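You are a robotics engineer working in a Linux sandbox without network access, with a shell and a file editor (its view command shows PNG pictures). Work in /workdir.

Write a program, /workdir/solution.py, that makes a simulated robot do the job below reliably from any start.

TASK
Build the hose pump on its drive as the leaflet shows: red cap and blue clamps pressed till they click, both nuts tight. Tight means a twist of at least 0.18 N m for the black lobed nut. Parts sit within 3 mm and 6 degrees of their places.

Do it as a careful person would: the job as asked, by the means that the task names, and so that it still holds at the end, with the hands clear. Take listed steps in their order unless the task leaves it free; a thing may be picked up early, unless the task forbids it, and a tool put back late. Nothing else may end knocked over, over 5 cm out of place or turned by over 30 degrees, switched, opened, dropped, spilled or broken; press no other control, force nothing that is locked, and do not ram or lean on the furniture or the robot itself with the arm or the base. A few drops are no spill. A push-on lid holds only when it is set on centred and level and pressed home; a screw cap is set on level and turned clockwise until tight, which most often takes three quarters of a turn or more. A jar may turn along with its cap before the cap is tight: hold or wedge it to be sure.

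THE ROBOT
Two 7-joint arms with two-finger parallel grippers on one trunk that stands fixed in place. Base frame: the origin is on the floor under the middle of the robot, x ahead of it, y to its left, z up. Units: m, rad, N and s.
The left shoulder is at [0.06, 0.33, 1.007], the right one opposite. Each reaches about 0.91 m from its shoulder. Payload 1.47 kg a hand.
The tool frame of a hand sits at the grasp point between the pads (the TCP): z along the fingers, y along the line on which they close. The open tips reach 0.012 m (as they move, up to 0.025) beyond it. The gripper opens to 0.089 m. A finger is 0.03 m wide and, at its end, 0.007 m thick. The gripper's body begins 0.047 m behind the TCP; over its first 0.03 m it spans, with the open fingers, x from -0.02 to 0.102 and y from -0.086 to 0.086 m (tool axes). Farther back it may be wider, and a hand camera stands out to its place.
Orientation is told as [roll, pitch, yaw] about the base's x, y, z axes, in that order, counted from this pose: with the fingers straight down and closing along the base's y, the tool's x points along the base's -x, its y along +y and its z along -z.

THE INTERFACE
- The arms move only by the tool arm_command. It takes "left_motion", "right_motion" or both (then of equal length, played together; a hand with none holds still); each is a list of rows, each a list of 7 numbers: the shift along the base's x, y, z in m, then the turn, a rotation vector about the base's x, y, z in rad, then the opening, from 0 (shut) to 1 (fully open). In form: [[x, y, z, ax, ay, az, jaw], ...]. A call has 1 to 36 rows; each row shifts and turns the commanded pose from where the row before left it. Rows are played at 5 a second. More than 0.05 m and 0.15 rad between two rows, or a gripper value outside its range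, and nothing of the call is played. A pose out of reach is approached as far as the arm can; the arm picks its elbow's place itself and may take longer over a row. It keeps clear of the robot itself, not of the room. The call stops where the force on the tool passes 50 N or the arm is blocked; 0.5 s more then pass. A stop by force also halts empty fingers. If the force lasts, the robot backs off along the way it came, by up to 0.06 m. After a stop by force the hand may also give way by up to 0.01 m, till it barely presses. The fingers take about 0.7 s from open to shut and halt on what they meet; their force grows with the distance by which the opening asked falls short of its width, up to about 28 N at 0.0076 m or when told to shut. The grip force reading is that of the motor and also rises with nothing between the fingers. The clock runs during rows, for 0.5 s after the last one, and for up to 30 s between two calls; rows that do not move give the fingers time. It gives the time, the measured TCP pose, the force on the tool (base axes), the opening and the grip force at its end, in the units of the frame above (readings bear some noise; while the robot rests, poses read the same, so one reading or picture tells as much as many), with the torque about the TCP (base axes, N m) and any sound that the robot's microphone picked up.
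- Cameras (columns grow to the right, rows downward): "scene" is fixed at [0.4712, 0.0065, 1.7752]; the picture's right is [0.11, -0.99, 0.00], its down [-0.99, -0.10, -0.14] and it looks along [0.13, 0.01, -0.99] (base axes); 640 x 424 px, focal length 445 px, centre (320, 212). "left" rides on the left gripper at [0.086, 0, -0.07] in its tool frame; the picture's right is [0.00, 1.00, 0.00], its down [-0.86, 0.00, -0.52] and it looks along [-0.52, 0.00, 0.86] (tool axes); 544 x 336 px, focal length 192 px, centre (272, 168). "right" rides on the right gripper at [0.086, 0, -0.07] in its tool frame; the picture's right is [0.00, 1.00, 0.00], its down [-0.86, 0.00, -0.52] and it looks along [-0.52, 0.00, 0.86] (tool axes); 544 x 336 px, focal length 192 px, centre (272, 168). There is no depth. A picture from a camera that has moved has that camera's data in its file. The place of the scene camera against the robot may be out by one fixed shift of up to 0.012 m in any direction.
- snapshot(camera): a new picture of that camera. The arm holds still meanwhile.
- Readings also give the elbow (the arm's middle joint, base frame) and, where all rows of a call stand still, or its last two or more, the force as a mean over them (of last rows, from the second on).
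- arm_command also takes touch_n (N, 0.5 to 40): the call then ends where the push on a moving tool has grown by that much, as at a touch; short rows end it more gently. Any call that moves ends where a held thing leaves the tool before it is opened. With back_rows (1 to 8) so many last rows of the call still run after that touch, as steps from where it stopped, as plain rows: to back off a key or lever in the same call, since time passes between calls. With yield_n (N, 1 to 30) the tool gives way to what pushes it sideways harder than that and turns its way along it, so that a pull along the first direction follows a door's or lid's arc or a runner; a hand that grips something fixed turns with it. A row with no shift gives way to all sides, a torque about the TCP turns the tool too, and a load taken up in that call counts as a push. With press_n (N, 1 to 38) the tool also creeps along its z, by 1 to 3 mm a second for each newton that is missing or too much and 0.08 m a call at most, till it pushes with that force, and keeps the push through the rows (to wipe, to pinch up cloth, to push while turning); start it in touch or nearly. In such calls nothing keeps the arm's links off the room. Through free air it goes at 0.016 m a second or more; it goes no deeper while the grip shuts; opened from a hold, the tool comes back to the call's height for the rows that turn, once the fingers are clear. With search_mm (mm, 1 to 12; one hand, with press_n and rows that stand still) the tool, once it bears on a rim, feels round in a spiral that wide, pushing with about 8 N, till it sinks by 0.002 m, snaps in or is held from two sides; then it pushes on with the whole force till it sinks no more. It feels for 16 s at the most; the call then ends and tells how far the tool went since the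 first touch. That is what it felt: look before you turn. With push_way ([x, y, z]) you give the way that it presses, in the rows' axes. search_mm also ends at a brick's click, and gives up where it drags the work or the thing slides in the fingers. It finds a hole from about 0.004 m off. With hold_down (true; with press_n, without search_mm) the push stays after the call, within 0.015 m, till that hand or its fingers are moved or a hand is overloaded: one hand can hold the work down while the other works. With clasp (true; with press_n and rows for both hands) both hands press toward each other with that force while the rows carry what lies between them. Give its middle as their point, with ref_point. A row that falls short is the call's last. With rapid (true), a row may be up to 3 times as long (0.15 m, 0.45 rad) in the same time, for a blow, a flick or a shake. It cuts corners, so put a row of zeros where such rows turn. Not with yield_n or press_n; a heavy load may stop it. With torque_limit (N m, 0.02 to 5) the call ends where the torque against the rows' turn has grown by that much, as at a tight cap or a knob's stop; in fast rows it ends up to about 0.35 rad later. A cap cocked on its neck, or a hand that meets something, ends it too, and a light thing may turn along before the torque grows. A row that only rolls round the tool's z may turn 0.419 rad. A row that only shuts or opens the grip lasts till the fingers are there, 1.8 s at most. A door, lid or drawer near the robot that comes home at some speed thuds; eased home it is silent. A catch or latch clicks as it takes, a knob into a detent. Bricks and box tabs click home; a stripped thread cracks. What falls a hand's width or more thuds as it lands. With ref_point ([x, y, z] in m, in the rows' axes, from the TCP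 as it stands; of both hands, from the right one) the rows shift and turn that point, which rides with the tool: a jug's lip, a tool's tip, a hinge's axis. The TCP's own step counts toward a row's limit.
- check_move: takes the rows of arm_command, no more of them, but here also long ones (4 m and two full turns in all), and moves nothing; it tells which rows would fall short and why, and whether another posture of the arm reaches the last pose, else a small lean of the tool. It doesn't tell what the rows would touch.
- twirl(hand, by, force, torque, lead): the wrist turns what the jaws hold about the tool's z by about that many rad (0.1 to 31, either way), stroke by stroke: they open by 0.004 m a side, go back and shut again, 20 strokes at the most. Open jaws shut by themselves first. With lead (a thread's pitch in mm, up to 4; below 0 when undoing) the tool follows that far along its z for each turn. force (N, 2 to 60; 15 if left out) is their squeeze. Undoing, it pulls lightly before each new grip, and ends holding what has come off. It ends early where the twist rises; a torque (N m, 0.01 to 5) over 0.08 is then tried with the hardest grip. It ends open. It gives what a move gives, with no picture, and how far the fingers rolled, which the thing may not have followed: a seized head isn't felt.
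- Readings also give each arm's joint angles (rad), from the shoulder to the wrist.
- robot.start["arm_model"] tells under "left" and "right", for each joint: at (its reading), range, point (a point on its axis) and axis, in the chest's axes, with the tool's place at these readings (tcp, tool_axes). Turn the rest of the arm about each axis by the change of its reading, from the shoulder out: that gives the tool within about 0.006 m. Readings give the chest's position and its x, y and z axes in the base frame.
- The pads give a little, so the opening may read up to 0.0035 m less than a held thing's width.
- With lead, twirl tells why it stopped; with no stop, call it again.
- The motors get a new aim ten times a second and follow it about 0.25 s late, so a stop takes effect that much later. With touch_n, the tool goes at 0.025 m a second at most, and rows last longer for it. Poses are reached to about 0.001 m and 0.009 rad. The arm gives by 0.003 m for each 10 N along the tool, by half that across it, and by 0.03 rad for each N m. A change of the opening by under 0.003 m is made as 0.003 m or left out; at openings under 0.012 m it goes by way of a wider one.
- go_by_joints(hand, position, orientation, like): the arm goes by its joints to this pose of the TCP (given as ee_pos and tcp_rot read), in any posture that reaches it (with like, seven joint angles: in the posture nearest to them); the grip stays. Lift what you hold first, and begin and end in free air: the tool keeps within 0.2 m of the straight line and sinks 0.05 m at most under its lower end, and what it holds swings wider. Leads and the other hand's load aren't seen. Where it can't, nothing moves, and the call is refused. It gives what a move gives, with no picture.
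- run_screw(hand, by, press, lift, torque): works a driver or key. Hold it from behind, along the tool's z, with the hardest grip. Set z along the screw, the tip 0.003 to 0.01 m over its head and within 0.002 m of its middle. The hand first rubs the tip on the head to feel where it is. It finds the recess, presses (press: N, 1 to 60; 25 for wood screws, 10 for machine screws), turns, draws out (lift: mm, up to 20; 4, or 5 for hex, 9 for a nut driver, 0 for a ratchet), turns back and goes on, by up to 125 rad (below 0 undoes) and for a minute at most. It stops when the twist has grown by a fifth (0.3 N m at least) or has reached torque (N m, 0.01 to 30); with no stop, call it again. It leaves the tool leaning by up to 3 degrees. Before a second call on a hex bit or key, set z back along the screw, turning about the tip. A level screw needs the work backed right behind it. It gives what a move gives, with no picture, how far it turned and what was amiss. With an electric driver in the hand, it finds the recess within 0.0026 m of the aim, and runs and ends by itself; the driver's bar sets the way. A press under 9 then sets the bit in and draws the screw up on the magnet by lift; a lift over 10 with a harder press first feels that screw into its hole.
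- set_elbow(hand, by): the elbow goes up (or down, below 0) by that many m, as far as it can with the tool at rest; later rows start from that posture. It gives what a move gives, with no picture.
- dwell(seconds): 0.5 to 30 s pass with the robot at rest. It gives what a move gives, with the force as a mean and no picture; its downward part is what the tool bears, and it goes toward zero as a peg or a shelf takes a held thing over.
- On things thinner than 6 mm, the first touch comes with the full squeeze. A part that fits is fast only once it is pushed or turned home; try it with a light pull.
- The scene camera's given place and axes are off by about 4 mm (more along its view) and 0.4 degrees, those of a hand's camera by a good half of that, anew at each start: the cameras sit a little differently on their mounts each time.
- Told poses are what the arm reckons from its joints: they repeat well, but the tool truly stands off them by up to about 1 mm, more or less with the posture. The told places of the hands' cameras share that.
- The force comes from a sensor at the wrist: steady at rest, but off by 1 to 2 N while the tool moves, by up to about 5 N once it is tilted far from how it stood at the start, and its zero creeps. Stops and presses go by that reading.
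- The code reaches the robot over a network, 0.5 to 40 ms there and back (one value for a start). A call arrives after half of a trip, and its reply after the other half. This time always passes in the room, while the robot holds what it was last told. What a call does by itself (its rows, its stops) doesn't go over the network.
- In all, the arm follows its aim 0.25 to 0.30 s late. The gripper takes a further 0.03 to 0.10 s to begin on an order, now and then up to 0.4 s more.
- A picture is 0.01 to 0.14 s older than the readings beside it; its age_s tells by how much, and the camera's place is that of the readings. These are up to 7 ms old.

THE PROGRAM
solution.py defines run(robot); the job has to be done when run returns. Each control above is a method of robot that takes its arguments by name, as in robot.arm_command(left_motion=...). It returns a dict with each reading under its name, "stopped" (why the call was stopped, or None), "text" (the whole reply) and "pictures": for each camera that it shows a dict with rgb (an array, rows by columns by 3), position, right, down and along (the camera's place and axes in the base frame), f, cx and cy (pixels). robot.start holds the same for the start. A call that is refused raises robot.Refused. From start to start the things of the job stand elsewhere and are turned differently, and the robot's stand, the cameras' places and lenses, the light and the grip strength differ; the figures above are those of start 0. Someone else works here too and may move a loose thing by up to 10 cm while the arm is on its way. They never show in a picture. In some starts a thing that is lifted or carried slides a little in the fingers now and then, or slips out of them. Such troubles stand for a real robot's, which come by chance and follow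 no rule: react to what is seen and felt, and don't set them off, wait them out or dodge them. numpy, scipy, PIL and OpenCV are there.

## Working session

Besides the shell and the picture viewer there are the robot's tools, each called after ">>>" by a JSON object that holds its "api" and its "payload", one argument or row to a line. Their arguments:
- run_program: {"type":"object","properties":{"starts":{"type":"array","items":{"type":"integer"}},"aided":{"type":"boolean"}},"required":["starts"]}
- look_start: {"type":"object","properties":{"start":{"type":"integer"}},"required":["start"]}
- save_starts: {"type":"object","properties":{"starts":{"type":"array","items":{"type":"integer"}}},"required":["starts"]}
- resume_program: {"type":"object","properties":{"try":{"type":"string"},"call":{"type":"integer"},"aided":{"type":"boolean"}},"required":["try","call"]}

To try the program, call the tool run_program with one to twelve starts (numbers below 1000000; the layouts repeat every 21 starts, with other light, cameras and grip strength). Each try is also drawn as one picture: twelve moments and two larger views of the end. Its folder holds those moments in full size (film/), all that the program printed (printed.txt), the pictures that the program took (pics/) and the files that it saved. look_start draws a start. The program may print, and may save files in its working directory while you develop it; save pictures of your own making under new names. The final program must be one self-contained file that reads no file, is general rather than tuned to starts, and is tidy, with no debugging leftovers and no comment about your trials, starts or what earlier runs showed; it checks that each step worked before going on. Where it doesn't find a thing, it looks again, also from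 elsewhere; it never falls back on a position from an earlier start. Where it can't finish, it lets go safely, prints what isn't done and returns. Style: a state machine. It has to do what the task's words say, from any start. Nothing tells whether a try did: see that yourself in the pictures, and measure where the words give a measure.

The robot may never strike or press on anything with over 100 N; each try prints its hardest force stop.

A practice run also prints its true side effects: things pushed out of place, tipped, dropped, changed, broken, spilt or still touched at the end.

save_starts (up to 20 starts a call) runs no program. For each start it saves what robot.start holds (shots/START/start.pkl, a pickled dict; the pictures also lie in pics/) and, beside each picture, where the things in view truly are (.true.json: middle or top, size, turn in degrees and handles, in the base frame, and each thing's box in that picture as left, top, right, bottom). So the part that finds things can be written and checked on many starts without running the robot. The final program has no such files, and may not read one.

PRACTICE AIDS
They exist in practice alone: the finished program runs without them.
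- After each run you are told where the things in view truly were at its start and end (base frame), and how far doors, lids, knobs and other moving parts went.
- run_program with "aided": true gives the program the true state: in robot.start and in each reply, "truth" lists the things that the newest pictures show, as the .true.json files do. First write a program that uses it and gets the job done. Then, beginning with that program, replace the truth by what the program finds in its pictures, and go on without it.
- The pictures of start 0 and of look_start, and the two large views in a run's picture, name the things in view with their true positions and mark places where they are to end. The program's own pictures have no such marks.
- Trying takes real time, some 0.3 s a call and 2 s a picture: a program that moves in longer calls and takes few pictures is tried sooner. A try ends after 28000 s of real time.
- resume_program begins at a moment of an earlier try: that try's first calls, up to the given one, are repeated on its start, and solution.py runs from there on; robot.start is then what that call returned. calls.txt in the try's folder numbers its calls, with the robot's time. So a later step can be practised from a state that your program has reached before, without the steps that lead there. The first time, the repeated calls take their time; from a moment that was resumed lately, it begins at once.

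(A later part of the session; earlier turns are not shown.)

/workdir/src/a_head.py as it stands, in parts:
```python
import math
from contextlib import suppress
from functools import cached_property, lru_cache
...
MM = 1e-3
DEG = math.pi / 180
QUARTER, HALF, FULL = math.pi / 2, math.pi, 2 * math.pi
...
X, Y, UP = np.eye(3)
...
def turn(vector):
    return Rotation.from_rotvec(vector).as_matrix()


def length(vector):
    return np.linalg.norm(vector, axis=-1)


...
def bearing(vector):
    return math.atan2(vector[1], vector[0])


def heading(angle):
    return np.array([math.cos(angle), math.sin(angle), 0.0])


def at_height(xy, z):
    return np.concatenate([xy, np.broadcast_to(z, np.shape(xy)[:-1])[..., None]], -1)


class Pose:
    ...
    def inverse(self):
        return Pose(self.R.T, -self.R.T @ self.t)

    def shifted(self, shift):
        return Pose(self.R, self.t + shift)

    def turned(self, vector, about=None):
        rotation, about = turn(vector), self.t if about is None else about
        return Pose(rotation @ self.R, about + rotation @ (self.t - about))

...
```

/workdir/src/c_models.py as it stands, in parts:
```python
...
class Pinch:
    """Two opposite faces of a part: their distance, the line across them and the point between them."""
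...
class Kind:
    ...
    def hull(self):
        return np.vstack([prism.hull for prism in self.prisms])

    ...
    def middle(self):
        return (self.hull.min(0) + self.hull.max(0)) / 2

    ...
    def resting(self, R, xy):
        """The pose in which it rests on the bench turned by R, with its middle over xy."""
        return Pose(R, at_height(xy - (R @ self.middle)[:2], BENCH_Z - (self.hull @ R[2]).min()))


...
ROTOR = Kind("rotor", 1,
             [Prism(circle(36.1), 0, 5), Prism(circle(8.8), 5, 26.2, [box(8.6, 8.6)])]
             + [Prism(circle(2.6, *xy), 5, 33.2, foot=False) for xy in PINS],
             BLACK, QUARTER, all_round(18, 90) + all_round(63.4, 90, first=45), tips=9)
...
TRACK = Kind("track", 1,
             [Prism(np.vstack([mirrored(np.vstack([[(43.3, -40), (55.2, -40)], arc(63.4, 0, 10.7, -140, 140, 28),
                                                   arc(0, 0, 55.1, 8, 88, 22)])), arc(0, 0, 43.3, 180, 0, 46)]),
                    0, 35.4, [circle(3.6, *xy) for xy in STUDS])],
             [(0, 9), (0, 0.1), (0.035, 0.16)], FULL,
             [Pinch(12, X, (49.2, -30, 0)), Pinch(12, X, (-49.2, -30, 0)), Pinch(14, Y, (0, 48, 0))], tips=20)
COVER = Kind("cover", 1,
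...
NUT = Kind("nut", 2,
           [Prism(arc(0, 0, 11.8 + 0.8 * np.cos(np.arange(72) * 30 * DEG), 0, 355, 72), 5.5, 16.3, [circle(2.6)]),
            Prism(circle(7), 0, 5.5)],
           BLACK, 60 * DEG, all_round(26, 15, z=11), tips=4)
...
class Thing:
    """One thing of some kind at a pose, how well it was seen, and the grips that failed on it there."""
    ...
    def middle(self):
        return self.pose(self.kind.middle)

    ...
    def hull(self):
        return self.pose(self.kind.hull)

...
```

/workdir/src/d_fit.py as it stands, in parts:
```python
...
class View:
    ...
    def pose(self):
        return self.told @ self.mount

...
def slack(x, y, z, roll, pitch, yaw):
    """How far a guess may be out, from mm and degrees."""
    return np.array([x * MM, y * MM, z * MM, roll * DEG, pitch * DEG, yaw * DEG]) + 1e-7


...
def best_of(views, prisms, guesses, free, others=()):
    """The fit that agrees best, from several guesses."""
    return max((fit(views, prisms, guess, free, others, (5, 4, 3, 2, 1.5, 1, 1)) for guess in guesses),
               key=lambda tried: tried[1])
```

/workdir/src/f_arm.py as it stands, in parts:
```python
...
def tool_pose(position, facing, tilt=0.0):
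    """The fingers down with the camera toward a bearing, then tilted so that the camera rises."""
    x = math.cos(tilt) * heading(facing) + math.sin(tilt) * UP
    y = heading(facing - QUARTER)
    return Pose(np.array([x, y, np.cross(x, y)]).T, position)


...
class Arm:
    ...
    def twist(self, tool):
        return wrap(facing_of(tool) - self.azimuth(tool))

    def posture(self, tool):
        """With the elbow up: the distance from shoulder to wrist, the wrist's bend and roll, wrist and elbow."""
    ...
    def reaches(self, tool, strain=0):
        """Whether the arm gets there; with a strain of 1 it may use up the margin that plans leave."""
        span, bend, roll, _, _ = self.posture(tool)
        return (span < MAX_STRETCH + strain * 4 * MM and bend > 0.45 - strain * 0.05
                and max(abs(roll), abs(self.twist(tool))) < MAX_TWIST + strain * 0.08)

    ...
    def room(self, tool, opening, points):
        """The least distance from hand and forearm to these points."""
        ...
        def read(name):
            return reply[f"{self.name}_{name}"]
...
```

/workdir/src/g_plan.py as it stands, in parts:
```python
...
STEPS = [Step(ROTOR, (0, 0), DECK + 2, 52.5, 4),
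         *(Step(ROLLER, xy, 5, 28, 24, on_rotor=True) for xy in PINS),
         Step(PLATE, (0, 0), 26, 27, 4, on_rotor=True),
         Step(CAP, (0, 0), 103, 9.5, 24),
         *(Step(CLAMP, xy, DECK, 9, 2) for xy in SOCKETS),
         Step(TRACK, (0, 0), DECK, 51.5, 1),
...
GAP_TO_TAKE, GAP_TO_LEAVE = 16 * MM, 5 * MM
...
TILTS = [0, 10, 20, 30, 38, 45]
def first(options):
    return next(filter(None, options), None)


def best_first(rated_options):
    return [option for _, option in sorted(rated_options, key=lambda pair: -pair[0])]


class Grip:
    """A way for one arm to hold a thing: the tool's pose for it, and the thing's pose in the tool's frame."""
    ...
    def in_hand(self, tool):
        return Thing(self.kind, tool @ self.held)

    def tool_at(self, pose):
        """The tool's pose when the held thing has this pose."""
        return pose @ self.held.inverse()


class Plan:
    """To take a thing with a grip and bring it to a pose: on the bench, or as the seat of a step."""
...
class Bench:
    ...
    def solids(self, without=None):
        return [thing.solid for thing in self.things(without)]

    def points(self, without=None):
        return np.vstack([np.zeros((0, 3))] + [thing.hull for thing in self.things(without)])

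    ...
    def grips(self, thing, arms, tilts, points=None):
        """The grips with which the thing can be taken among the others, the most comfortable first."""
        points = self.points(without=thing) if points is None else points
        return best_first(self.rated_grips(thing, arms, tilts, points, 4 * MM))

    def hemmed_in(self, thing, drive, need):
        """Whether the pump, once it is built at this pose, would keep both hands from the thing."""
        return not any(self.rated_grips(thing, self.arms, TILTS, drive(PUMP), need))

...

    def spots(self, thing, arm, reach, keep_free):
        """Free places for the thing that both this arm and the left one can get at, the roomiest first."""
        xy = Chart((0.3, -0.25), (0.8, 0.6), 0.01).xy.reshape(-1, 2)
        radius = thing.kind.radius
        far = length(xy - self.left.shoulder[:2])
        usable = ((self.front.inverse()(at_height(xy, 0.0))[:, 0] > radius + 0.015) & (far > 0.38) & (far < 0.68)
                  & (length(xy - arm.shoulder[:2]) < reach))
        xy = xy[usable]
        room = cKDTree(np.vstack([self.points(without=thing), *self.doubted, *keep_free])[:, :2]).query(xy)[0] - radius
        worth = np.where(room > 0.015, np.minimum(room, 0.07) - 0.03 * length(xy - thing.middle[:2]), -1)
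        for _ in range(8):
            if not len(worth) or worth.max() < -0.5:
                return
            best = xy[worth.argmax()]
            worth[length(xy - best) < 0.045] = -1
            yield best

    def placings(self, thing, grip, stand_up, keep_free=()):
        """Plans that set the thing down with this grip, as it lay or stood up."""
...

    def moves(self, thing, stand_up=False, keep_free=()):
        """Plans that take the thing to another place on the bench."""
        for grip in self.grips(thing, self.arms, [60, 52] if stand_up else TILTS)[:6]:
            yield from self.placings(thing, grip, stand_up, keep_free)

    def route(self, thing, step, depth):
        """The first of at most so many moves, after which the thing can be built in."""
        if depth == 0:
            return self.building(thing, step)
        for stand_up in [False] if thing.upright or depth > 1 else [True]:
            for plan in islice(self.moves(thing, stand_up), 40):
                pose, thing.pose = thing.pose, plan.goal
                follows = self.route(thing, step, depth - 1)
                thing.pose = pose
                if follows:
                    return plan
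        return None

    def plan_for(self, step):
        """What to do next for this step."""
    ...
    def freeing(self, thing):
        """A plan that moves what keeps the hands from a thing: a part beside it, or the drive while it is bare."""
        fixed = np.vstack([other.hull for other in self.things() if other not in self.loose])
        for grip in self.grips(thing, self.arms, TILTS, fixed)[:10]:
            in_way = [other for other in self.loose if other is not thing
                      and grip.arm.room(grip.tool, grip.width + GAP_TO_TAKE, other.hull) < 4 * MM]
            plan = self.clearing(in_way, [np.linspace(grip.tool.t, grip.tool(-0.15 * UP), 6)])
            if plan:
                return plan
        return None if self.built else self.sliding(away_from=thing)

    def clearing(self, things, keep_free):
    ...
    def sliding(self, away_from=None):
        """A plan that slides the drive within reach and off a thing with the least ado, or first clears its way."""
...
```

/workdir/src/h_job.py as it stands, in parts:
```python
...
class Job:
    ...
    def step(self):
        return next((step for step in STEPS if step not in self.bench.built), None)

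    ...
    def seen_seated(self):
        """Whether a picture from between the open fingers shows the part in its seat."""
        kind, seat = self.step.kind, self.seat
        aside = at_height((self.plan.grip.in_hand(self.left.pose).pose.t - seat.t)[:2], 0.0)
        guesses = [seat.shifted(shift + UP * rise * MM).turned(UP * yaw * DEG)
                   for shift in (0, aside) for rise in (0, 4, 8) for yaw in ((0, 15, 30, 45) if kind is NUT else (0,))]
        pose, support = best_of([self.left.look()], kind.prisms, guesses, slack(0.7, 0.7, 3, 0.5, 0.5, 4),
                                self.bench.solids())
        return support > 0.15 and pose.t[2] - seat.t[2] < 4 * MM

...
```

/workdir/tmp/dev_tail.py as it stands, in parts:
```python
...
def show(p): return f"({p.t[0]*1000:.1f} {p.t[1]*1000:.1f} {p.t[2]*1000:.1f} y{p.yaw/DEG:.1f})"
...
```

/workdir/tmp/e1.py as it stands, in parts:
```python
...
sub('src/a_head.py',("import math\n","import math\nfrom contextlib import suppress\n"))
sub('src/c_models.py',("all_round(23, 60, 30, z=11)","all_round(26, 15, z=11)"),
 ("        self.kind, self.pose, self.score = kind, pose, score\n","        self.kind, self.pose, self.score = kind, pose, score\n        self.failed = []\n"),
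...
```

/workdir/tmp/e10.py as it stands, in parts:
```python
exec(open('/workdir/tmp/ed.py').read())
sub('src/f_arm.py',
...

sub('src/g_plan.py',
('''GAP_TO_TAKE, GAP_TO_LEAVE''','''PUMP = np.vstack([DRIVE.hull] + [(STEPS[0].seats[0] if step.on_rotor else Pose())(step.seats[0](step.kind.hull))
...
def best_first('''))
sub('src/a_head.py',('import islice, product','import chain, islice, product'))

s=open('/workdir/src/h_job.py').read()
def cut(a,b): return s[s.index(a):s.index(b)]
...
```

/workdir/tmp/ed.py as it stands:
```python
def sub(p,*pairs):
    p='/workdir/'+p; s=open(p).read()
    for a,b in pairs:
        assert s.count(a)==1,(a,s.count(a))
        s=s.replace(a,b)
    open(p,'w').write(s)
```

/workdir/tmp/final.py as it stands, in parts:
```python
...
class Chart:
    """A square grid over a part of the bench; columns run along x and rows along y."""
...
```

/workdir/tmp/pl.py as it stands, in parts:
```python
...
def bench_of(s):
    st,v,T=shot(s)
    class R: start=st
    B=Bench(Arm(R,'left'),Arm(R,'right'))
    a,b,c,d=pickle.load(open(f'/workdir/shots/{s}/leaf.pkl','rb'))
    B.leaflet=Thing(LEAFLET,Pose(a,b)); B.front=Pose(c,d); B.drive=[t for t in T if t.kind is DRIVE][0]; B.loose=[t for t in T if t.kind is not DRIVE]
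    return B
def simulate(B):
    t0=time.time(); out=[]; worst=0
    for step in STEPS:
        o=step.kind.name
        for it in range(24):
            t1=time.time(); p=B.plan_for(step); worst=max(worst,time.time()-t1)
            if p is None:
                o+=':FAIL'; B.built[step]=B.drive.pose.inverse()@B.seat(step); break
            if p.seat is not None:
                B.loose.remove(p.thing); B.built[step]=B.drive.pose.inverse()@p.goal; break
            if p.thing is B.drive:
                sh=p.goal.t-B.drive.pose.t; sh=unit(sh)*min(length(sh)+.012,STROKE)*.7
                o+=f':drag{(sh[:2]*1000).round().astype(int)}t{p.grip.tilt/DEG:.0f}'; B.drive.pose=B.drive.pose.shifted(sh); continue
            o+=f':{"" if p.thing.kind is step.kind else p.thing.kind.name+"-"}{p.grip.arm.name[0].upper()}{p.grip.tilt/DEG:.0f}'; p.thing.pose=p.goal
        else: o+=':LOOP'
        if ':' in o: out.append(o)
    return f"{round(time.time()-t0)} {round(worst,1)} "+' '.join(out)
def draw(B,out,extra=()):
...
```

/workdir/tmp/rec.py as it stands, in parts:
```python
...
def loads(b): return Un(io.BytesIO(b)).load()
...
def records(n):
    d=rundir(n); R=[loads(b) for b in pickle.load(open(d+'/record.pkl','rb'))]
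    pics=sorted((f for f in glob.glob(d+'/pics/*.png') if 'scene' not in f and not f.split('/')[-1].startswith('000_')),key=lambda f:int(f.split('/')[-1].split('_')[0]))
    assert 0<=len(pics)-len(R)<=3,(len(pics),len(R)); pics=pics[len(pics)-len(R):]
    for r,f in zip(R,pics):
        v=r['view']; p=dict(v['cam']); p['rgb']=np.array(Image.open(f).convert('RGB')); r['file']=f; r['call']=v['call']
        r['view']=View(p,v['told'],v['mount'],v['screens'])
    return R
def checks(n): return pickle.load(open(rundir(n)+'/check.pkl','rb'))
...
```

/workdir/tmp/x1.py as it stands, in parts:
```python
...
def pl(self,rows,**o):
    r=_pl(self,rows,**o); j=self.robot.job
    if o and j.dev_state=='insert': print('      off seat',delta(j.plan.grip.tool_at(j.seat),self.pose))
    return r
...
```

View /workdir/tmp/v.png

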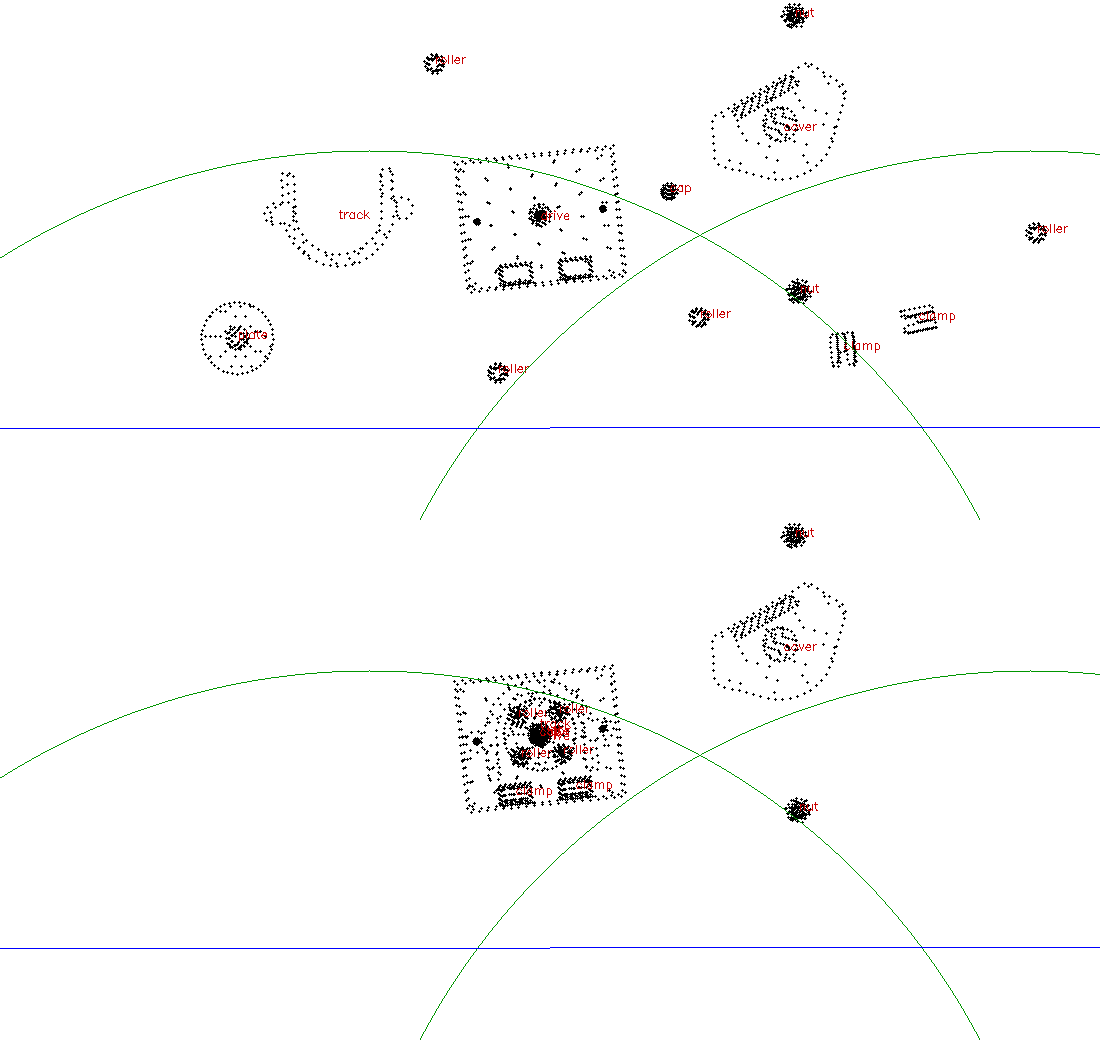

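```bash
cd /workdir; python - <<'EOF'
exec(open('/workdir/tmp/ed.py').read())
sub('src/g_plan.py',('''        for grip in self.grips(thing, self.arms, [60, 52] if stand_up else TILTS)[:6]:
            yield from self.placings(thing, grip, stand_up, keep_free)
''','''        tried = Counter()
        for grip in self.grips(thing, self.arms, [60, 52] if stand_up else TILTS):
            tried[grip.arm, grip.tilt] += 1
            if tried[grip.arm, grip.tilt] < 4:
                yield from self.placings(thing, grip, stand_up, keep_free)
'''))
sub('src/a_head.py',('from contextlib','from collections import Counter\nfrom contextlib'))
EOF
cat > tmp/mc.py <<'EOF'
exec(open('/workdir/tmp/pl.py').read())
def jitter(B,rng):
    for t in B.loose+[B.drive]: t.pose=t.pose.shifted(np.r_[rng.normal(0,.003,2),0]).turned(UP*rng.normal(0,1.5*DEG))
    B.front=B.front.shifted(X*rng.normal(0,.005))
def scatter(B,rng):
    B.drive.pose=B.drive.pose.shifted(np.r_[rng.uniform(0,.02),rng.normal(0,.03),0]).turned(UP*rng.uniform(0,FULL))
    placed=[B.drive,B.leaflet]
    for t in sorted(B.loose,key=lambda t:-t.kind.radius):
        tree=cKDTree(np.vstack([p.hull for p in placed])[:,:2])
        for _ in range(5000):
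            xy=rng.uniform((.4,-.36),(.92,.52))
            if min(length(xy-a.shoulder[:2]) for a in B.arms)>.84: continue
            t.pose=t.kind.resting(turn(UP*rng.uniform(0,FULL)),xy)
            if B.front.inverse()(t.hull)[:,0].min()>.02 and tree.query(t.hull[:,:2])[0].min()>GAP and tree.query(xy)[0]>t.kind.radius*.7+GAP: break
        placed.append(t)
GAP=.025
def make(mode,k):
    rng=np.random.default_rng(k); B=bench_of(k%20); (jitter if mode=='j' else scatter)(B,rng); return B
if __name__=='__main__':
    mode=sys.argv[1]; bad=0; ks=range(int(sys.argv[2]),int(sys.argv[3]))
    for k in ks:
        r=simulate(make(mode,k))
        if 'FAIL' in r or 'LOOP' in r: bad+=1; print(mode,k,k%20,r[:260],flush=True)
    print(mode,'bad',bad,'of',len(ks))
EOF
(timeout 500 python tmp/mc.py j 0 120 > tmp/o1.txt & timeout 500 python tmp/mc.py r 0 100 > tmp/o2.txt; wait; cat tmp/o1.txt tmp/o2.txt)
python - <<'EOF'
exec(open('/workdir/tmp/pl.py').read())
g=[];far=[]
for s in range(20):
    B=bench_of(s)
    for t in B.loose:
        g.append(cKDTree(B.points(without=t)[:,:2]).query(t.hull[:,:2])[0].min()); far.append(min(length(t.middle[:2]-a.shoulder[:2]) for a in B.arms))
print(np.percentile(g,[0,5,25,50]),np.percentile(far,[50,90,99,100]))
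EOF
```

```text
j 54 14 2 1.3 roller:R10 clamp:L0:L60 clamp:R0:L60 track:FAIL cover:R38
j 114 14 2 1.2 roller:R10 clamp:L0:L60 clamp:R0:L60 track:FAIL cover:R38
j bad 2 of 120
r 1 1 1 0.1 rotor:R0 roller:L38 roller:R10 roller:R20 plate:R0 cap:R0 clamp:L60 clamp:R20:R60 track:FAIL nut:L20
r 13 13 0 0.0 rotor:FAIL roller:FAIL roller:FAIL roller:FAIL roller:FAIL plate:FAIL cap:FAIL clamp:FAIL clamp:FAIL track:FAIL cover:FAIL nut:FAIL nut:FAIL
r 67 7 1 0.1 rotor:drag[-32  14]t0:drag[-34   8]t0:L20 plate:R20 cap:R38 clamp:L60 clamp:L60 track:FAIL nut:R0
r 73 13 2 0.2 rotor:clamp-R0:cap-L0:drag[-34   7]t38:drag[-34   8]t30:drag[-35   5]t20:drag[-34  10]t10:drag[-35   5]t0:drag[-35   0]t0 roller:L20 roller:R0 roller:R0 roller:R30 clamp:R0:L60 clamp:R0:R60 track:FAIL cover:L30 nut:R0
r 83 3 1 0.2 rotor:R0 roller:R0 roller:R0 roller:R0 plate:L20 cap:L20 clamp:L0:L60 clamp:R45:R60 track:FAIL
r bad 5 of 100
[0.0205 0.0267 0.0381 0.05  ] [0.5921 0.7391 0.8285 0.8584]
```

```bash
cd /workdir; python - <<'EOF'
exec(open('/workdir/tmp/ed.py').read())
sub('src/c_models.py',('''[Pinch(12, X, (49.2, -30, 0)), Pinch(12, X, (-49.2, -30, 0)), Pinch(14, Y, (0, 48, 0))], tips=20)''',
'''[Pinch(12, X, (49.2, -30, 0)), Pinch(12, X, (-49.2, -30, 0))]
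             + [Pinch(14, heading(angle * DEG), 48 * heading(angle * DEG)) for angle in (40, 65, 90, 115, 140)], tips=20)'''))
EOF
(timeout 500 python tmp/mc.py j 0 160 > tmp/o1.txt & timeout 500 python tmp/mc.py r 0 200 > tmp/o2.txt; wait; cat tmp/o1.txt tmp/o2.txt)
cat > tmp/t13.py <<'EOF'
exec(open('/workdir/tmp/rec.py').read())
np.set_printoptions(precision=2,suppress=True,linewidth=200)
import collections
res=collections.defaultdict(list)
for s in (0,1,2,4):
    R=records((20,s)); C=checks((20,s))
    for r in R:
        if r['state'] in('insert','tighten'):
            n,name,b=[c for c in C if c[0]<r['call']][-1]; j=loads(b); j.left.pose=r['tool']; j.left.look=lambda:r['view']
            out=[]
            for dz in (0,-6,-10,-20):
                kind,seat=j.step.kind,j.seat.shifted(UP*dz*MM)
                aside = at_height((j.plan.grip.in_hand(j.left.pose).pose.t - seat.t)[:2], 0.0)
                guesses = [seat.shifted(shift + UP * rise * MM).turned(UP * yaw * DEG) for shift in (0, aside) for rise in (0, 4, 8) for yaw in ((0, 15, 30, 45) if kind is NUT else (0,))]
                pose, support = best_of([r['view']], kind.prisms, guesses, slack(0.7, 0.7, 3, 0.5, 0.5, 4), j.bench.solids())
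                out+=[(pose.t[2]-seat.t[2])/MM,support]
            res[kind.name].append(out+[(j.bench.drive.pose.t[2]-.74)/MM])
for k,x in res.items(): print(k); print(np.array(x))
EOF
python tmp/t13.py
```

```text
j bad 0 of 160
r 1 1 2 0.2 rotor:R0 roller:L38 roller:R10 roller:R20 plate:R0 cap:R0 clamp:L60 clamp:R20:R60 track:FAIL nut:L20
r 13 13 0 0.0 rotor:FAIL roller:FAIL roller:FAIL roller:FAIL roller:FAIL plate:FAIL cap:FAIL clamp:FAIL clamp:FAIL track:FAIL cover:FAIL nut:FAIL nut:FAIL
r 73 13 2 0.2 rotor:clamp-R0:cap-L0:drag[-34   7]t38:drag[-34   8]t30:drag[-35   5]t20:drag[-34  10]t10:drag[-35   5]t0:drag[-35   0]t0 roller:L20 roller:R0 roller:R0 roller:R30 clamp:R0:L60 clamp:R0:R60 track:FAIL cover:L30 nut:R0
r 83 3 1 0.2 rotor:R0 roller:R0 roller:R0 roller:R0 plate:L20 cap:L20 clamp:L0:L60 clamp:R45:R60 track:FAIL
r 126 6 1 0.2 rotor:drag[-30  18]t10:nut-L30:R0 roller:R0 roller:R30 roller:R0 cap:L10 clamp:L60 clamp:R10:L60 track:FAIL
r 132 12 8 6.5 rotor:drag[-33  12]t0:drag[-32  13]t0:FAIL roller:R0 roller:R10 roller:R0 plate:R0 clamp:R60 clamp:R38:R60
r 133 13 0 0.0 rotor:FAIL roller:FAIL roller:FAIL roller:FAIL roller:FAIL plate:FAIL cap:FAIL clamp:FAIL clamp:FAIL track:FAIL cover:FAIL nut:FAIL nut:FAIL
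r bad 7 of 200
rotor
[[-0.21  0.49  5.99  0.49  9.99  0.49 10.03  0.16 -0.94]
 [-0.08  0.55  5.94  0.55  9.84  0.55 15.14  0.28  0.8 ]
 [-0.06  0.55  5.96  0.55  9.96  0.55  9.4   0.19  0.15]
 [ 0.51  0.57  6.42  0.59 10.42  0.59 13.63  0.24 -1.02]]
roller
[[ 1.64  0.31  7.43  0.3  11.43  0.3   7.08  0.11 -0.75]
 [ 0.86  0.41  6.81  0.42 10.81  0.42  1.42  0.2  -0.74]
 [ 2.65  0.37  8.66  0.37 12.14  0.37  3.2   0.36 -0.96]
 [ 2.37  0.5   8.29  0.5  12.15  0.5   0.1   0.36 -1.26]
 [ 1.85  0.46  7.79  0.45 11.67  0.45  2.78  0.26 -1.09]
 [ 1.82  0.51  7.87  0.51 11.84  0.5   2.22  0.31  0.86]
 [ 0.94  0.55  6.86  0.55 10.86  0.55  0.63  0.2   1.24]
 [ 0.75  0.44  6.68  0.44 10.68  0.44  2.5   0.25  0.77]
 [ 1.92  0.41  7.86  0.41 11.73  0.41  3.05  0.35  0.31]
 [ 0.85  0.64  6.9   0.64 10.79  0.64 12.41  0.31  0.24]
 [ 1.19  0.68  7.13  0.68 11.13  0.68 12.99  0.33  0.15]
 [ 1.26  0.45  6.62  0.46 10.62  0.46  4.14  0.16  0.1 ]
 [ 1.75  0.44  7.78  0.44 11.7   0.43  2.86  0.33  0.3 ]
 [ 1.7   0.5   7.69  0.5  11.69  0.5   1.47  0.32 -0.78]
 [ 2.75  0.38  8.65  0.38 12.36  0.37  9.61  0.16 -0.98]
 [ 2.65  0.39  8.5   0.38 12.15  0.38  3.76  0.19 -0.88]
 [ 1.92  0.35  8.03  0.36 11.76  0.35  5.78  0.17 -0.88]
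 [ 2.27  0.43  8.17  0.42 11.98  0.42  1.75  0.2  -0.88]
 [ 2.35  0.5   8.26  0.5  12.26  0.5   2.84  0.33 -1.94]]
plate
[[ 1.25  0.56  7.24  0.56 11.24  0.56 -1.64  0.31 -0.8 ]
 [ 2.06  0.58  8.04  0.59 11.85  0.58 -3.31  0.39  0.29]
 [ 2.93  0.53  8.92  0.53 12.9   0.53  2.78  0.27 -2.19]
 [ 2.08  0.59  8.06  0.59 12.04  0.59  9.83  0.22 -0.99]]
track
[[ 1.28  0.68  7.27  0.68 11.27  0.68 11.43  0.29 -1.35]
 [ 1.09  0.7   7.09  0.7  11.09  0.7   7.51  0.23 -0.18]
 [ 1.45  0.64  7.44  0.64 11.43  0.64  7.    0.27 -1.1 ]]
cover
[[ 1.75  0.65  7.74  0.65 11.73  0.65  7.11  0.33 -1.16]
 [ 1.15  0.62  7.14  0.62 11.14  0.62  4.43  0.32  0.27]]
nut
[[ 2.14  0.56  8.09  0.56 11.98  0.56  1.07  0.37 -1.28]
 [ 1.95  0.57  7.71  0.56 11.71  0.56  1.44  0.41 -1.28]
 [ 1.98  0.55  7.87  0.55 11.87  0.55  1.35  0.38 -1.28]
 [ 1.78  0.74  7.73  0.74 11.64  0.74 12.13  0.46  0.38]
 [ 1.6   0.74  7.69  0.74 11.69  0.74 12.23  0.45  0.38]
 [ 1.95  0.75  7.56  0.75 11.47  0.75 12.21  0.46  0.38]
 [ 2.25  0.62  8.2   0.62 12.11  0.62  1.71  0.45  0.09]]
```

```bash
cd /workdir; python - <<'EOF'
exec(open('/workdir/tmp/ed.py').read())
sub('src/h_job.py',('''        guesses = [seat.shifted(shift + UP * rise * MM).turned(UP * yaw * DEG)
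                   for shift in (0, aside) for rise in (0, 4, 8) for yaw in ((0, 15, 30, 45) if kind is NUT else (0,))]
''','''        guesses = [seat.shifted(shift + UP * rise).turned(UP * yaw * DEG) for shift, rise, yaw in
                   product((0, aside), np.arange(0, self.step.entry + 4 * MM, 4 * MM), (0, 20, 40) if kind is NUT else [0])]
'''),('return support > 0.15 and','return support > 0.22 and'))
EOF
cat > tmp/t12.py <<'EOF'
exec(open('/workdir/tmp/mc.py').read().replace("__name__=='__main__'","0"))
ims=[]
for k in (1,83,126,132):
    B=make('r',k); simulate(B); t=[t for t in B.loose if t.kind in (TRACK,ROTOR)][0]; step=[s for s in STEPS if s.kind is t.kind][0]
    B.built={s:p for s,p in B.built.items() if STEPS.index(s)<STEPS.index(step)}
    print(k,show(t.pose),show(B.drive.pose),len(B.grips(t,B.arms,TILTS)),len(list(islice(B.moves(t),50))))
    if t.kind is TRACK:
      for p in TRACK.pinches[:2]:
        for side in (-1,1):
            T=Thing(TRACK,B.seat(step)); g=Grip(B.left,T,p,bearing(T.pose.R@p.axis)+side*QUARTER,0)
            print('   ',round(B.left.twist(g.tool)/DEG),B.left.reaches(g.tool),B.left.reaches(g.tool.shifted(UP*.06)),np.round(B.left.posture(g.tool)[:3],3),round(B.left.room(g.tool,p.width+GAP_TO_LEAVE,B.points(without=t))*1000,1))
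EOF
python tmp/t12.py
```

```text
1 (678.3 -335.8 740.0 y-88.7) (668.6 98.7 740.0 y-123.1) 50 3
    172 False False [ 0.543  1.196 -2.995] 1.2
    -8 True True [0.543 1.196 0.146] 1.2
    163 False False [ 0.565  1.247 -2.841] 1.2
    -17 True True [0.565 1.247 0.301] 1.2
83 (806.8 -215.6 740.0 y154.2) (601.7 218.4 740.0 y52.5) 27 50
    -29 True True [0.533 1.174 0.504] 1.0
    151 True True [ 0.533  1.174 -2.638] 1.0
    -20 True True [0.493 1.099 0.35 ] 1.9
    160 False False [ 0.493  1.099 -2.792] 1.9
126 (802.9 -163.1 740.0 y-74.1) (740.1 256.5 740.0 y-96.5) 8 50
    -176 False False [0.586 1.305 3.073] 1.0
    4 True True [ 0.586  1.305 -0.068] 1.0
    175 False False [ 0.586  1.307 -3.06 ] 1.9
    -5 True True [0.586 1.307 0.082] 1.9
132 (894.4 -354.9 740.0 y-86.8) (661.7 159.4 740.0 y60.3) 0 0
```

```bash
cd /workdir; cat > tmp/t12.py <<'EOF'
exec(open('/workdir/tmp/mc.py').read().replace("__name__=='__main__'","0"))
ims=[]; ALL=list(STEPS)
for k in (1,83,126):
    B=make('r',k); STEPS[:]=ALL[:9]; simulate(B); STEPS[:]=ALL; step=ALL[9]; t=[t for t in B.loose if t.kind is TRACK][0]
    print(k,len(B.grips(t,B.arms,TILTS)),[(p.grip.arm.name,round(p.grip.tilt/DEG),show(p.goal)) for p in islice(B.moves(t),0,50,12)],B.plan_for(step))
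    ims.append(draw(B,0)[120:600])
Image.fromarray(np.vstack(ims)).save('/workdir/tmp/v.png')
EOF
python tmp/t12.py
```

```text
1 50 [] None
83 27 [] None
126 8 [] None
```

View /workdir/tmp/v.png

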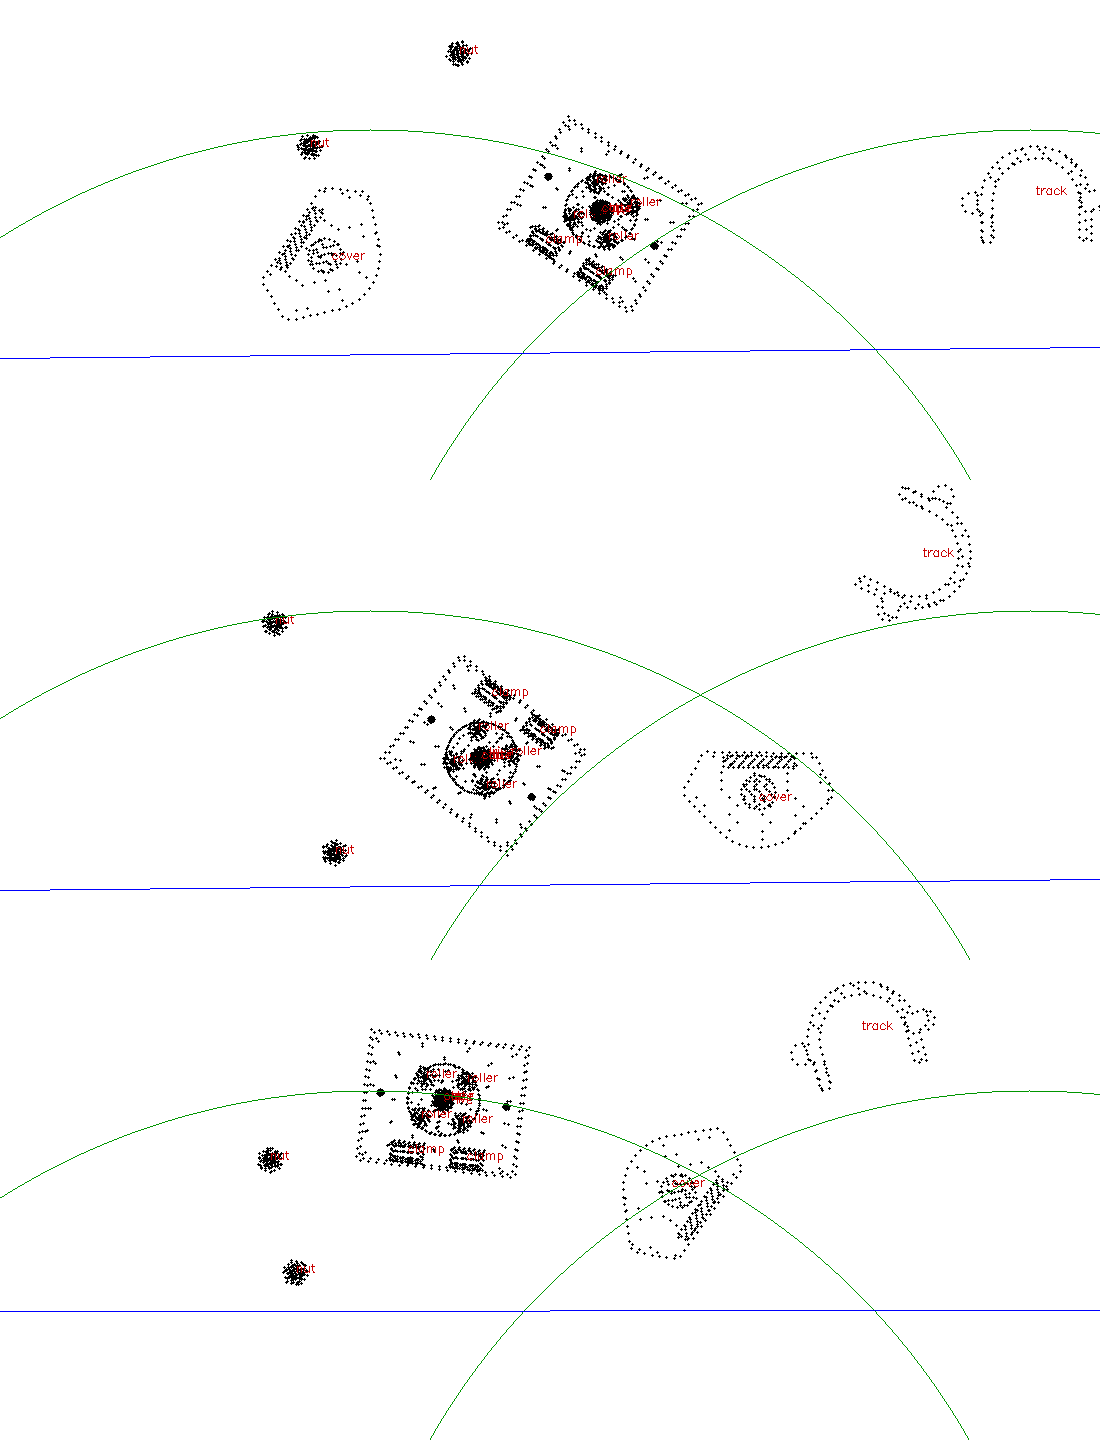

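```bash
cd /workdir; python - <<'EOF'
exec(open('/workdir/tmp/ed.py').read())
s=open('/workdir/src/g_plan.py').read()
def cut(a,b): return s[s.index(a):s.index(b)]
sub('src/g_plan.py',(cut('    def spots(','    def moves('),'''    def spots(self, thing, arm, reach, taken):
        """Places for the thing that both this arm and the left one can get at, the roomiest and handiest first."""
        xy = Chart((0.3, -0.35), (0.85, 0.6), 0.01).xy.reshape(-1, 2)
        far, radius = length(xy - self.left.shoulder[:2]), thing.kind.radius
        room, inland = taken.query(xy)[0], self.front.inverse()(at_height(xy, 0.0))[:, 0]
        usable = ((np.minimum(room, inland) > 0.65 * radius + 0.015) & (far > 0.38) & (far < 0.78)
                  & (length(xy - arm.shoulder[:2]) < reach))
        worth = (np.minimum(np.minimum(room - radius, 1.5 * (inland - radius)), 0.07)
                 - 0.03 * length(xy - thing.middle[:2]) - 0.06 * (far > 0.68))
        for _ in range(10):
            if not usable.any():
                return
            best = xy[usable][worth[usable].argmax()]
            usable &= length(xy - best) > 0.04
            yield best

    def placings(self, thing, grip, stand_up, keep_free=()):
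        """Plans that set the thing down with this grip, as it lay or stood up."""
        points, arm, tilt = self.points(without=thing), grip.arm, grip.tilt - QUARTER * stand_up
        if stand_up and not grip.in_hand(tool_pose(grip.tool.t, 0, tilt)).upright:
            return
        taken = cKDTree(np.vstack([points, *self.doubted, *keep_free])[:, :2])
        for xy in self.spots(thing, arm, 0.7 + 0.2 * max(tilt, 0), taken):
            options = []
            for facing in np.arange(0, FULL, 30 * DEG):
                goal = thing.kind.resting(tool_pose(grip.tool.t, facing, tilt).R @ grip.held.R, xy)
                ease = self.ease(arm, grip.tool_at(goal), grip.width + GAP_TO_TAKE, points, 8 * MM)
                hull = goal(thing.kind.hull)
                if ease is not None and min(taken.query(hull[:, :2])[0].min(), self.front.inverse()(hull)[:, 0].min()) > 0.014:
                    options.append((ease, Plan(thing, grip, goal)))
            yield from best_first(options)[:4]

'''))
EOF
(timeout 560 python tmp/mc.py j 0 120 > tmp/o1.txt & timeout 560 python tmp/mc.py r 0 200 > tmp/o2.txt; wait; cat tmp/o1.txt tmp/o2.txt)
```

```text
j bad 0 of 120
r 13 13 0 0.0 rotor:FAIL roller:FAIL roller:FAIL roller:FAIL roller:FAIL plate:FAIL cap:FAIL clamp:FAIL clamp:FAIL track:FAIL cover:FAIL nut:FAIL nut:FAIL
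r 16 16 2 0.3 rotor:cover-L0:drag[-31  16]t10:drag[-32  14]t0:drag[-34   8]t0 roller:R0 clamp:L60 clamp:FAIL track:R10 nut:L38
r 21 1 2 0.3 rotor:drag[-28  19]t0:R0 roller:R0 roller:L20 roller:L38 roller:R20 clamp:R30:R60 clamp:FAIL track:L20 cover:R0 nut:R30
r 23 3 2 0.4 rotor:R38 roller:R0 roller:R20 plate:L30 cap:L10 clamp:L38:L60 clamp:FAIL nut:R0
r 33 13 3 0.5 rotor:roller-L0:clamp-L0:drag[-26  23]t45:drag[-26  24]t30:drag[-26  24]t20:drag[-26  23]t10:drag[-26  23]t10:drag[-27  22]t0:drag[-20  20]t0 roller:R0 roller:R30 plate:R20 clamp:R10:L60 clamp:FAIL cover:R0 nut:R0 nut:L30
r 41 1 2 0.6 rotor:R45 roller:R0 roller:R10 plate:L30 cap:R20 clamp:L45:L60 clamp:FAIL cover:L20 nut:R0 nut:R38
r 61 1 2 0.4 rotor:drag[-25  25]t0:roller-L20:L10 roller:R20 roller:R10 clamp:R0:L60 clamp:FAIL track:L30 cover:R20 nut:R0 nut:R30
r 84 4 3 0.5 rotor:plate-L0:drag[-34   8]t0:drag[-35   0]t0:L38 roller:L10 roller:L20 roller:R0 cap:R30 clamp:L10:L60 clamp:FAIL cover:R30 nut:R0 nut:L20
r 110 10 2 0.3 roller:R0 roller:R30 plate:R38 cap:R0 clamp:R60 clamp:FAIL track:R10 cover:R0 nut:L30Traceback (most recent call last):
  File "/workdir/tmp/mc.py", line 22, in <module>
    r=simulate(make(mode,k))
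  File "<string>", line 14, in simulate
  File "/workdir/src/g_plan.py", line 254, in plan_for
    return first(chain((first(self.moves(thing)) or self.freeing(thing) for thing in hemmed),
                       (self.route(thing, step, depth) for depth in range(3) for thing in things),
                       map(self.freeing, things)))
  File "/workdir/src/g_plan.py", line 32, in first
    return next(filter(None, options), None)
  File "/workdir/src/g_plan.py", line 255, in <genexpr>
    (self.route(thing, step, depth) for depth in range(3) for thing in things),
     ~~~~~~~~~~^^^^^^^^^^^^^^^^^^^^
  File "/workdir/src/g_plan.py", line 237, in route
    return self.building(thing, step)
           ~~~~~~~~~~~~~^^^^^^^^^^^^^
  File "/workdir/src/g_plan.py", line 185, in building
    tool = grip.tool_at(self.seat(step, index))
                        ~~~~~~~~~^^^^^^^^^^^^^
  File "/workdir/src/g_plan.py", line 110, in seat
    return self.drive.pose @ (self.built[STEPS[0]] if step.on_rotor else Pose()) @ step.seats[index]
                              ~~~~~~~~~~^^^^^^^^^^
KeyError: <__main__.Step object at 0x7f2bceedda90>
```

```bash
cd /workdir; python - <<'EOF'
exec(open('/workdir/tmp/ed.py').read())
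sub('src/g_plan.py',('best_first(options)[:4]','best_first(options)'),('islice(self.moves(thing, stand_up), 40)','islice(self.moves(thing, stand_up), 60)'))
sub('tmp/pl.py',("else: o+=':LOOP'","else: o+=':LOOP'; B.built[step]=B.drive.pose.inverse()@B.seat(step)"))
EOF
(timeout 560 python tmp/mc.py r 100 220 > tmp/o1.txt & timeout 560 python tmp/mc.py r 0 100 > tmp/o2.txt; wait; cat tmp/o1.txt tmp/o2.txt)
```

```text
r 120 0 416 20.8 rotor:drag[-35   5]t0:drag[-35   0]t0:drag[-15   0]t0:drag[0 0]t0:drag[0 0]t0:drag[0 0]t0:drag[0 0]t0:drag[0 0]t0:drag[0 0]t0:drag[0 0]t0:drag[0 0]t0:drag[0 0]t0:drag[0 0]t0:drag[0 0]t0:drag[0 0]t0:drag[0 0]t0:drag[0 0]t0:drag[0 0]t0:drag[0 0]t0:drag[
r 132 12 8 7.1 rotor:drag[-33  12]t0:drag[-32  13]t0:FAIL roller:R0 roller:R10 roller:R0 plate:R0 clamp:R60 clamp:R38:R60
r 133 13 0 0.0 rotor:FAIL roller:FAIL roller:FAIL roller:FAIL roller:FAIL plate:FAIL cap:FAIL clamp:FAIL clamp:FAIL track:FAIL cover:FAIL nut:FAIL nut:FAIL
r 13 13 0 0.0 rotor:FAIL roller:FAIL roller:FAIL roller:FAIL roller:FAIL plate:FAIL cap:FAIL clamp:FAIL clamp:FAIL track:FAIL cover:FAIL nut:FAIL nut:FAIL
r bad 1 of 100
```

```bash
cd /workdir; python - <<'EOF'
exec(open('/workdir/tmp/ed.py').read())
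sub('src/g_plan.py',('''        return None if self.built else self.sliding(away_from=thing)
''','''        if not self.built and self.hemmed_in(thing, self.drive.pose, 6 * MM):
            return self.sliding(away_from=thing)
        return None
'''))
EOF
cat > tmp/t12.py <<'EOF'
exec(open('/workdir/tmp/mc.py').read().replace("__name__=='__main__'","0"))
B=make('r',120); ALL=list(STEPS); STEPS[:]=ALL[:1]; print(simulate(B)); STEPS[:]=ALL; B.built={}
t=[t for t in B.loose if t.kind is ROTOR][0]; print(show(t.pose),show(B.drive.pose),len(B.grips(t,B.arms,TILTS)),len(list(islice(B.moves(t),50))))
print([(g.arm.name,round(g.tilt/DEG),g.width) for g in B.grips(t,B.arms,TILTS)])
T=Thing(ROTOR,B.seat(ALL[0]))
for p in ROTOR.pinches:
    for side in (-1,1):
        g=Grip(B.left,T,p,bearing(T.pose.R@p.axis)+side*QUARTER,0)
        print('   ',round(B.left.twist(g.tool)/DEG),B.left.reaches(g.tool),B.left.reaches(g.tool.shifted(UP*.06)),np.round(B.left.posture(g.tool)[:3],3),round(B.left.room(g.tool,p.width+GAP_TO_LEAVE,B.points(without=t))*1000,1))
Image.fromarray(draw(B,0)).save('/workdir/tmp/v.png')
EOF
python tmp/t12.py; cat tmp/x1.py | grep -n "def \|^Job\|^Arm\|^Bench"
```

```text
20 19.9 rotor:drag[-35   5]t0:drag[-35   0]t0:FAIL
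(579.8 -188.3 740.0 y-158.4) (648.4 149.7 740.0 y-1.6) 33 50
[('right', 0, 0.018000000000000002), ('right', 0, 0.0634), ('right', 0, 0.0634), ('right', 0, 0.018000000000000002), ('right', 0, 0.018000000000000002), ('left', 10, 0.0634), ('right', 10, 0.0634), ('right', 10, 0.0634), ('right', 0, 0.0634), ('right', 0, 0.0634), ('left', 20, 0.0634), ('right', 20, 0.0634), ('right', 20, 0.0634), ('right', 10, 0.0634), ('left', 30, 0.0634), ('right', 10, 0.0634), ('right', 30, 0.0634), ('right', 20, 0.0634), ('right', 20, 0.0634), ('left', 30, 0.0634), ('left', 38, 0.0634), ('right', 38, 0.0634), ('right', 38, 0.0634), ('right', 30, 0.0634), ('left', 20, 0.0634), ('right', 30, 0.0634), ('left', 45, 0.0634), ('right', 38, 0.0634), ('right', 45, 0.0634), ('right', 45, 0.0634), ('right', 38, 0.0634), ('right', 45, 0.0634), ('right', 45, 0.0634)]
    -75 True True [0.544 1.183 1.302] 7.6
    105 True True [ 0.544  1.183 -1.84 ] 7.6
    15 True True [ 0.544  1.183 -0.269] 7.6
    -165 False False [0.544 1.183 2.872] 7.6
    -30 True True [0.544 1.172 0.516] 7.0
    150 True True [ 0.544  1.172 -2.625] 7.0
    60 True True [ 0.544  1.172 -1.055] 7.3
    -120 True True [0.544 1.172 2.087] 7.3
2:def true_of(rob,thing):
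7:def tstr(rob,thing,R=np.eye(3)):
11:def ld(self,views):
14:Job.locate_drive=ld
16:def rf(self,arm,views,thing,lean=0.0):
21:Job.refine=rf
23:def ch(self,views):
30:Job.check_hold=ch
32:def ss(self):
37:Job.seen_seated=ss
39:def pl(self,rows,**o):
43:Arm.play=pl
45:def ob(self,view,low,high,doubted=()):
49:Bench.observe=ob
```

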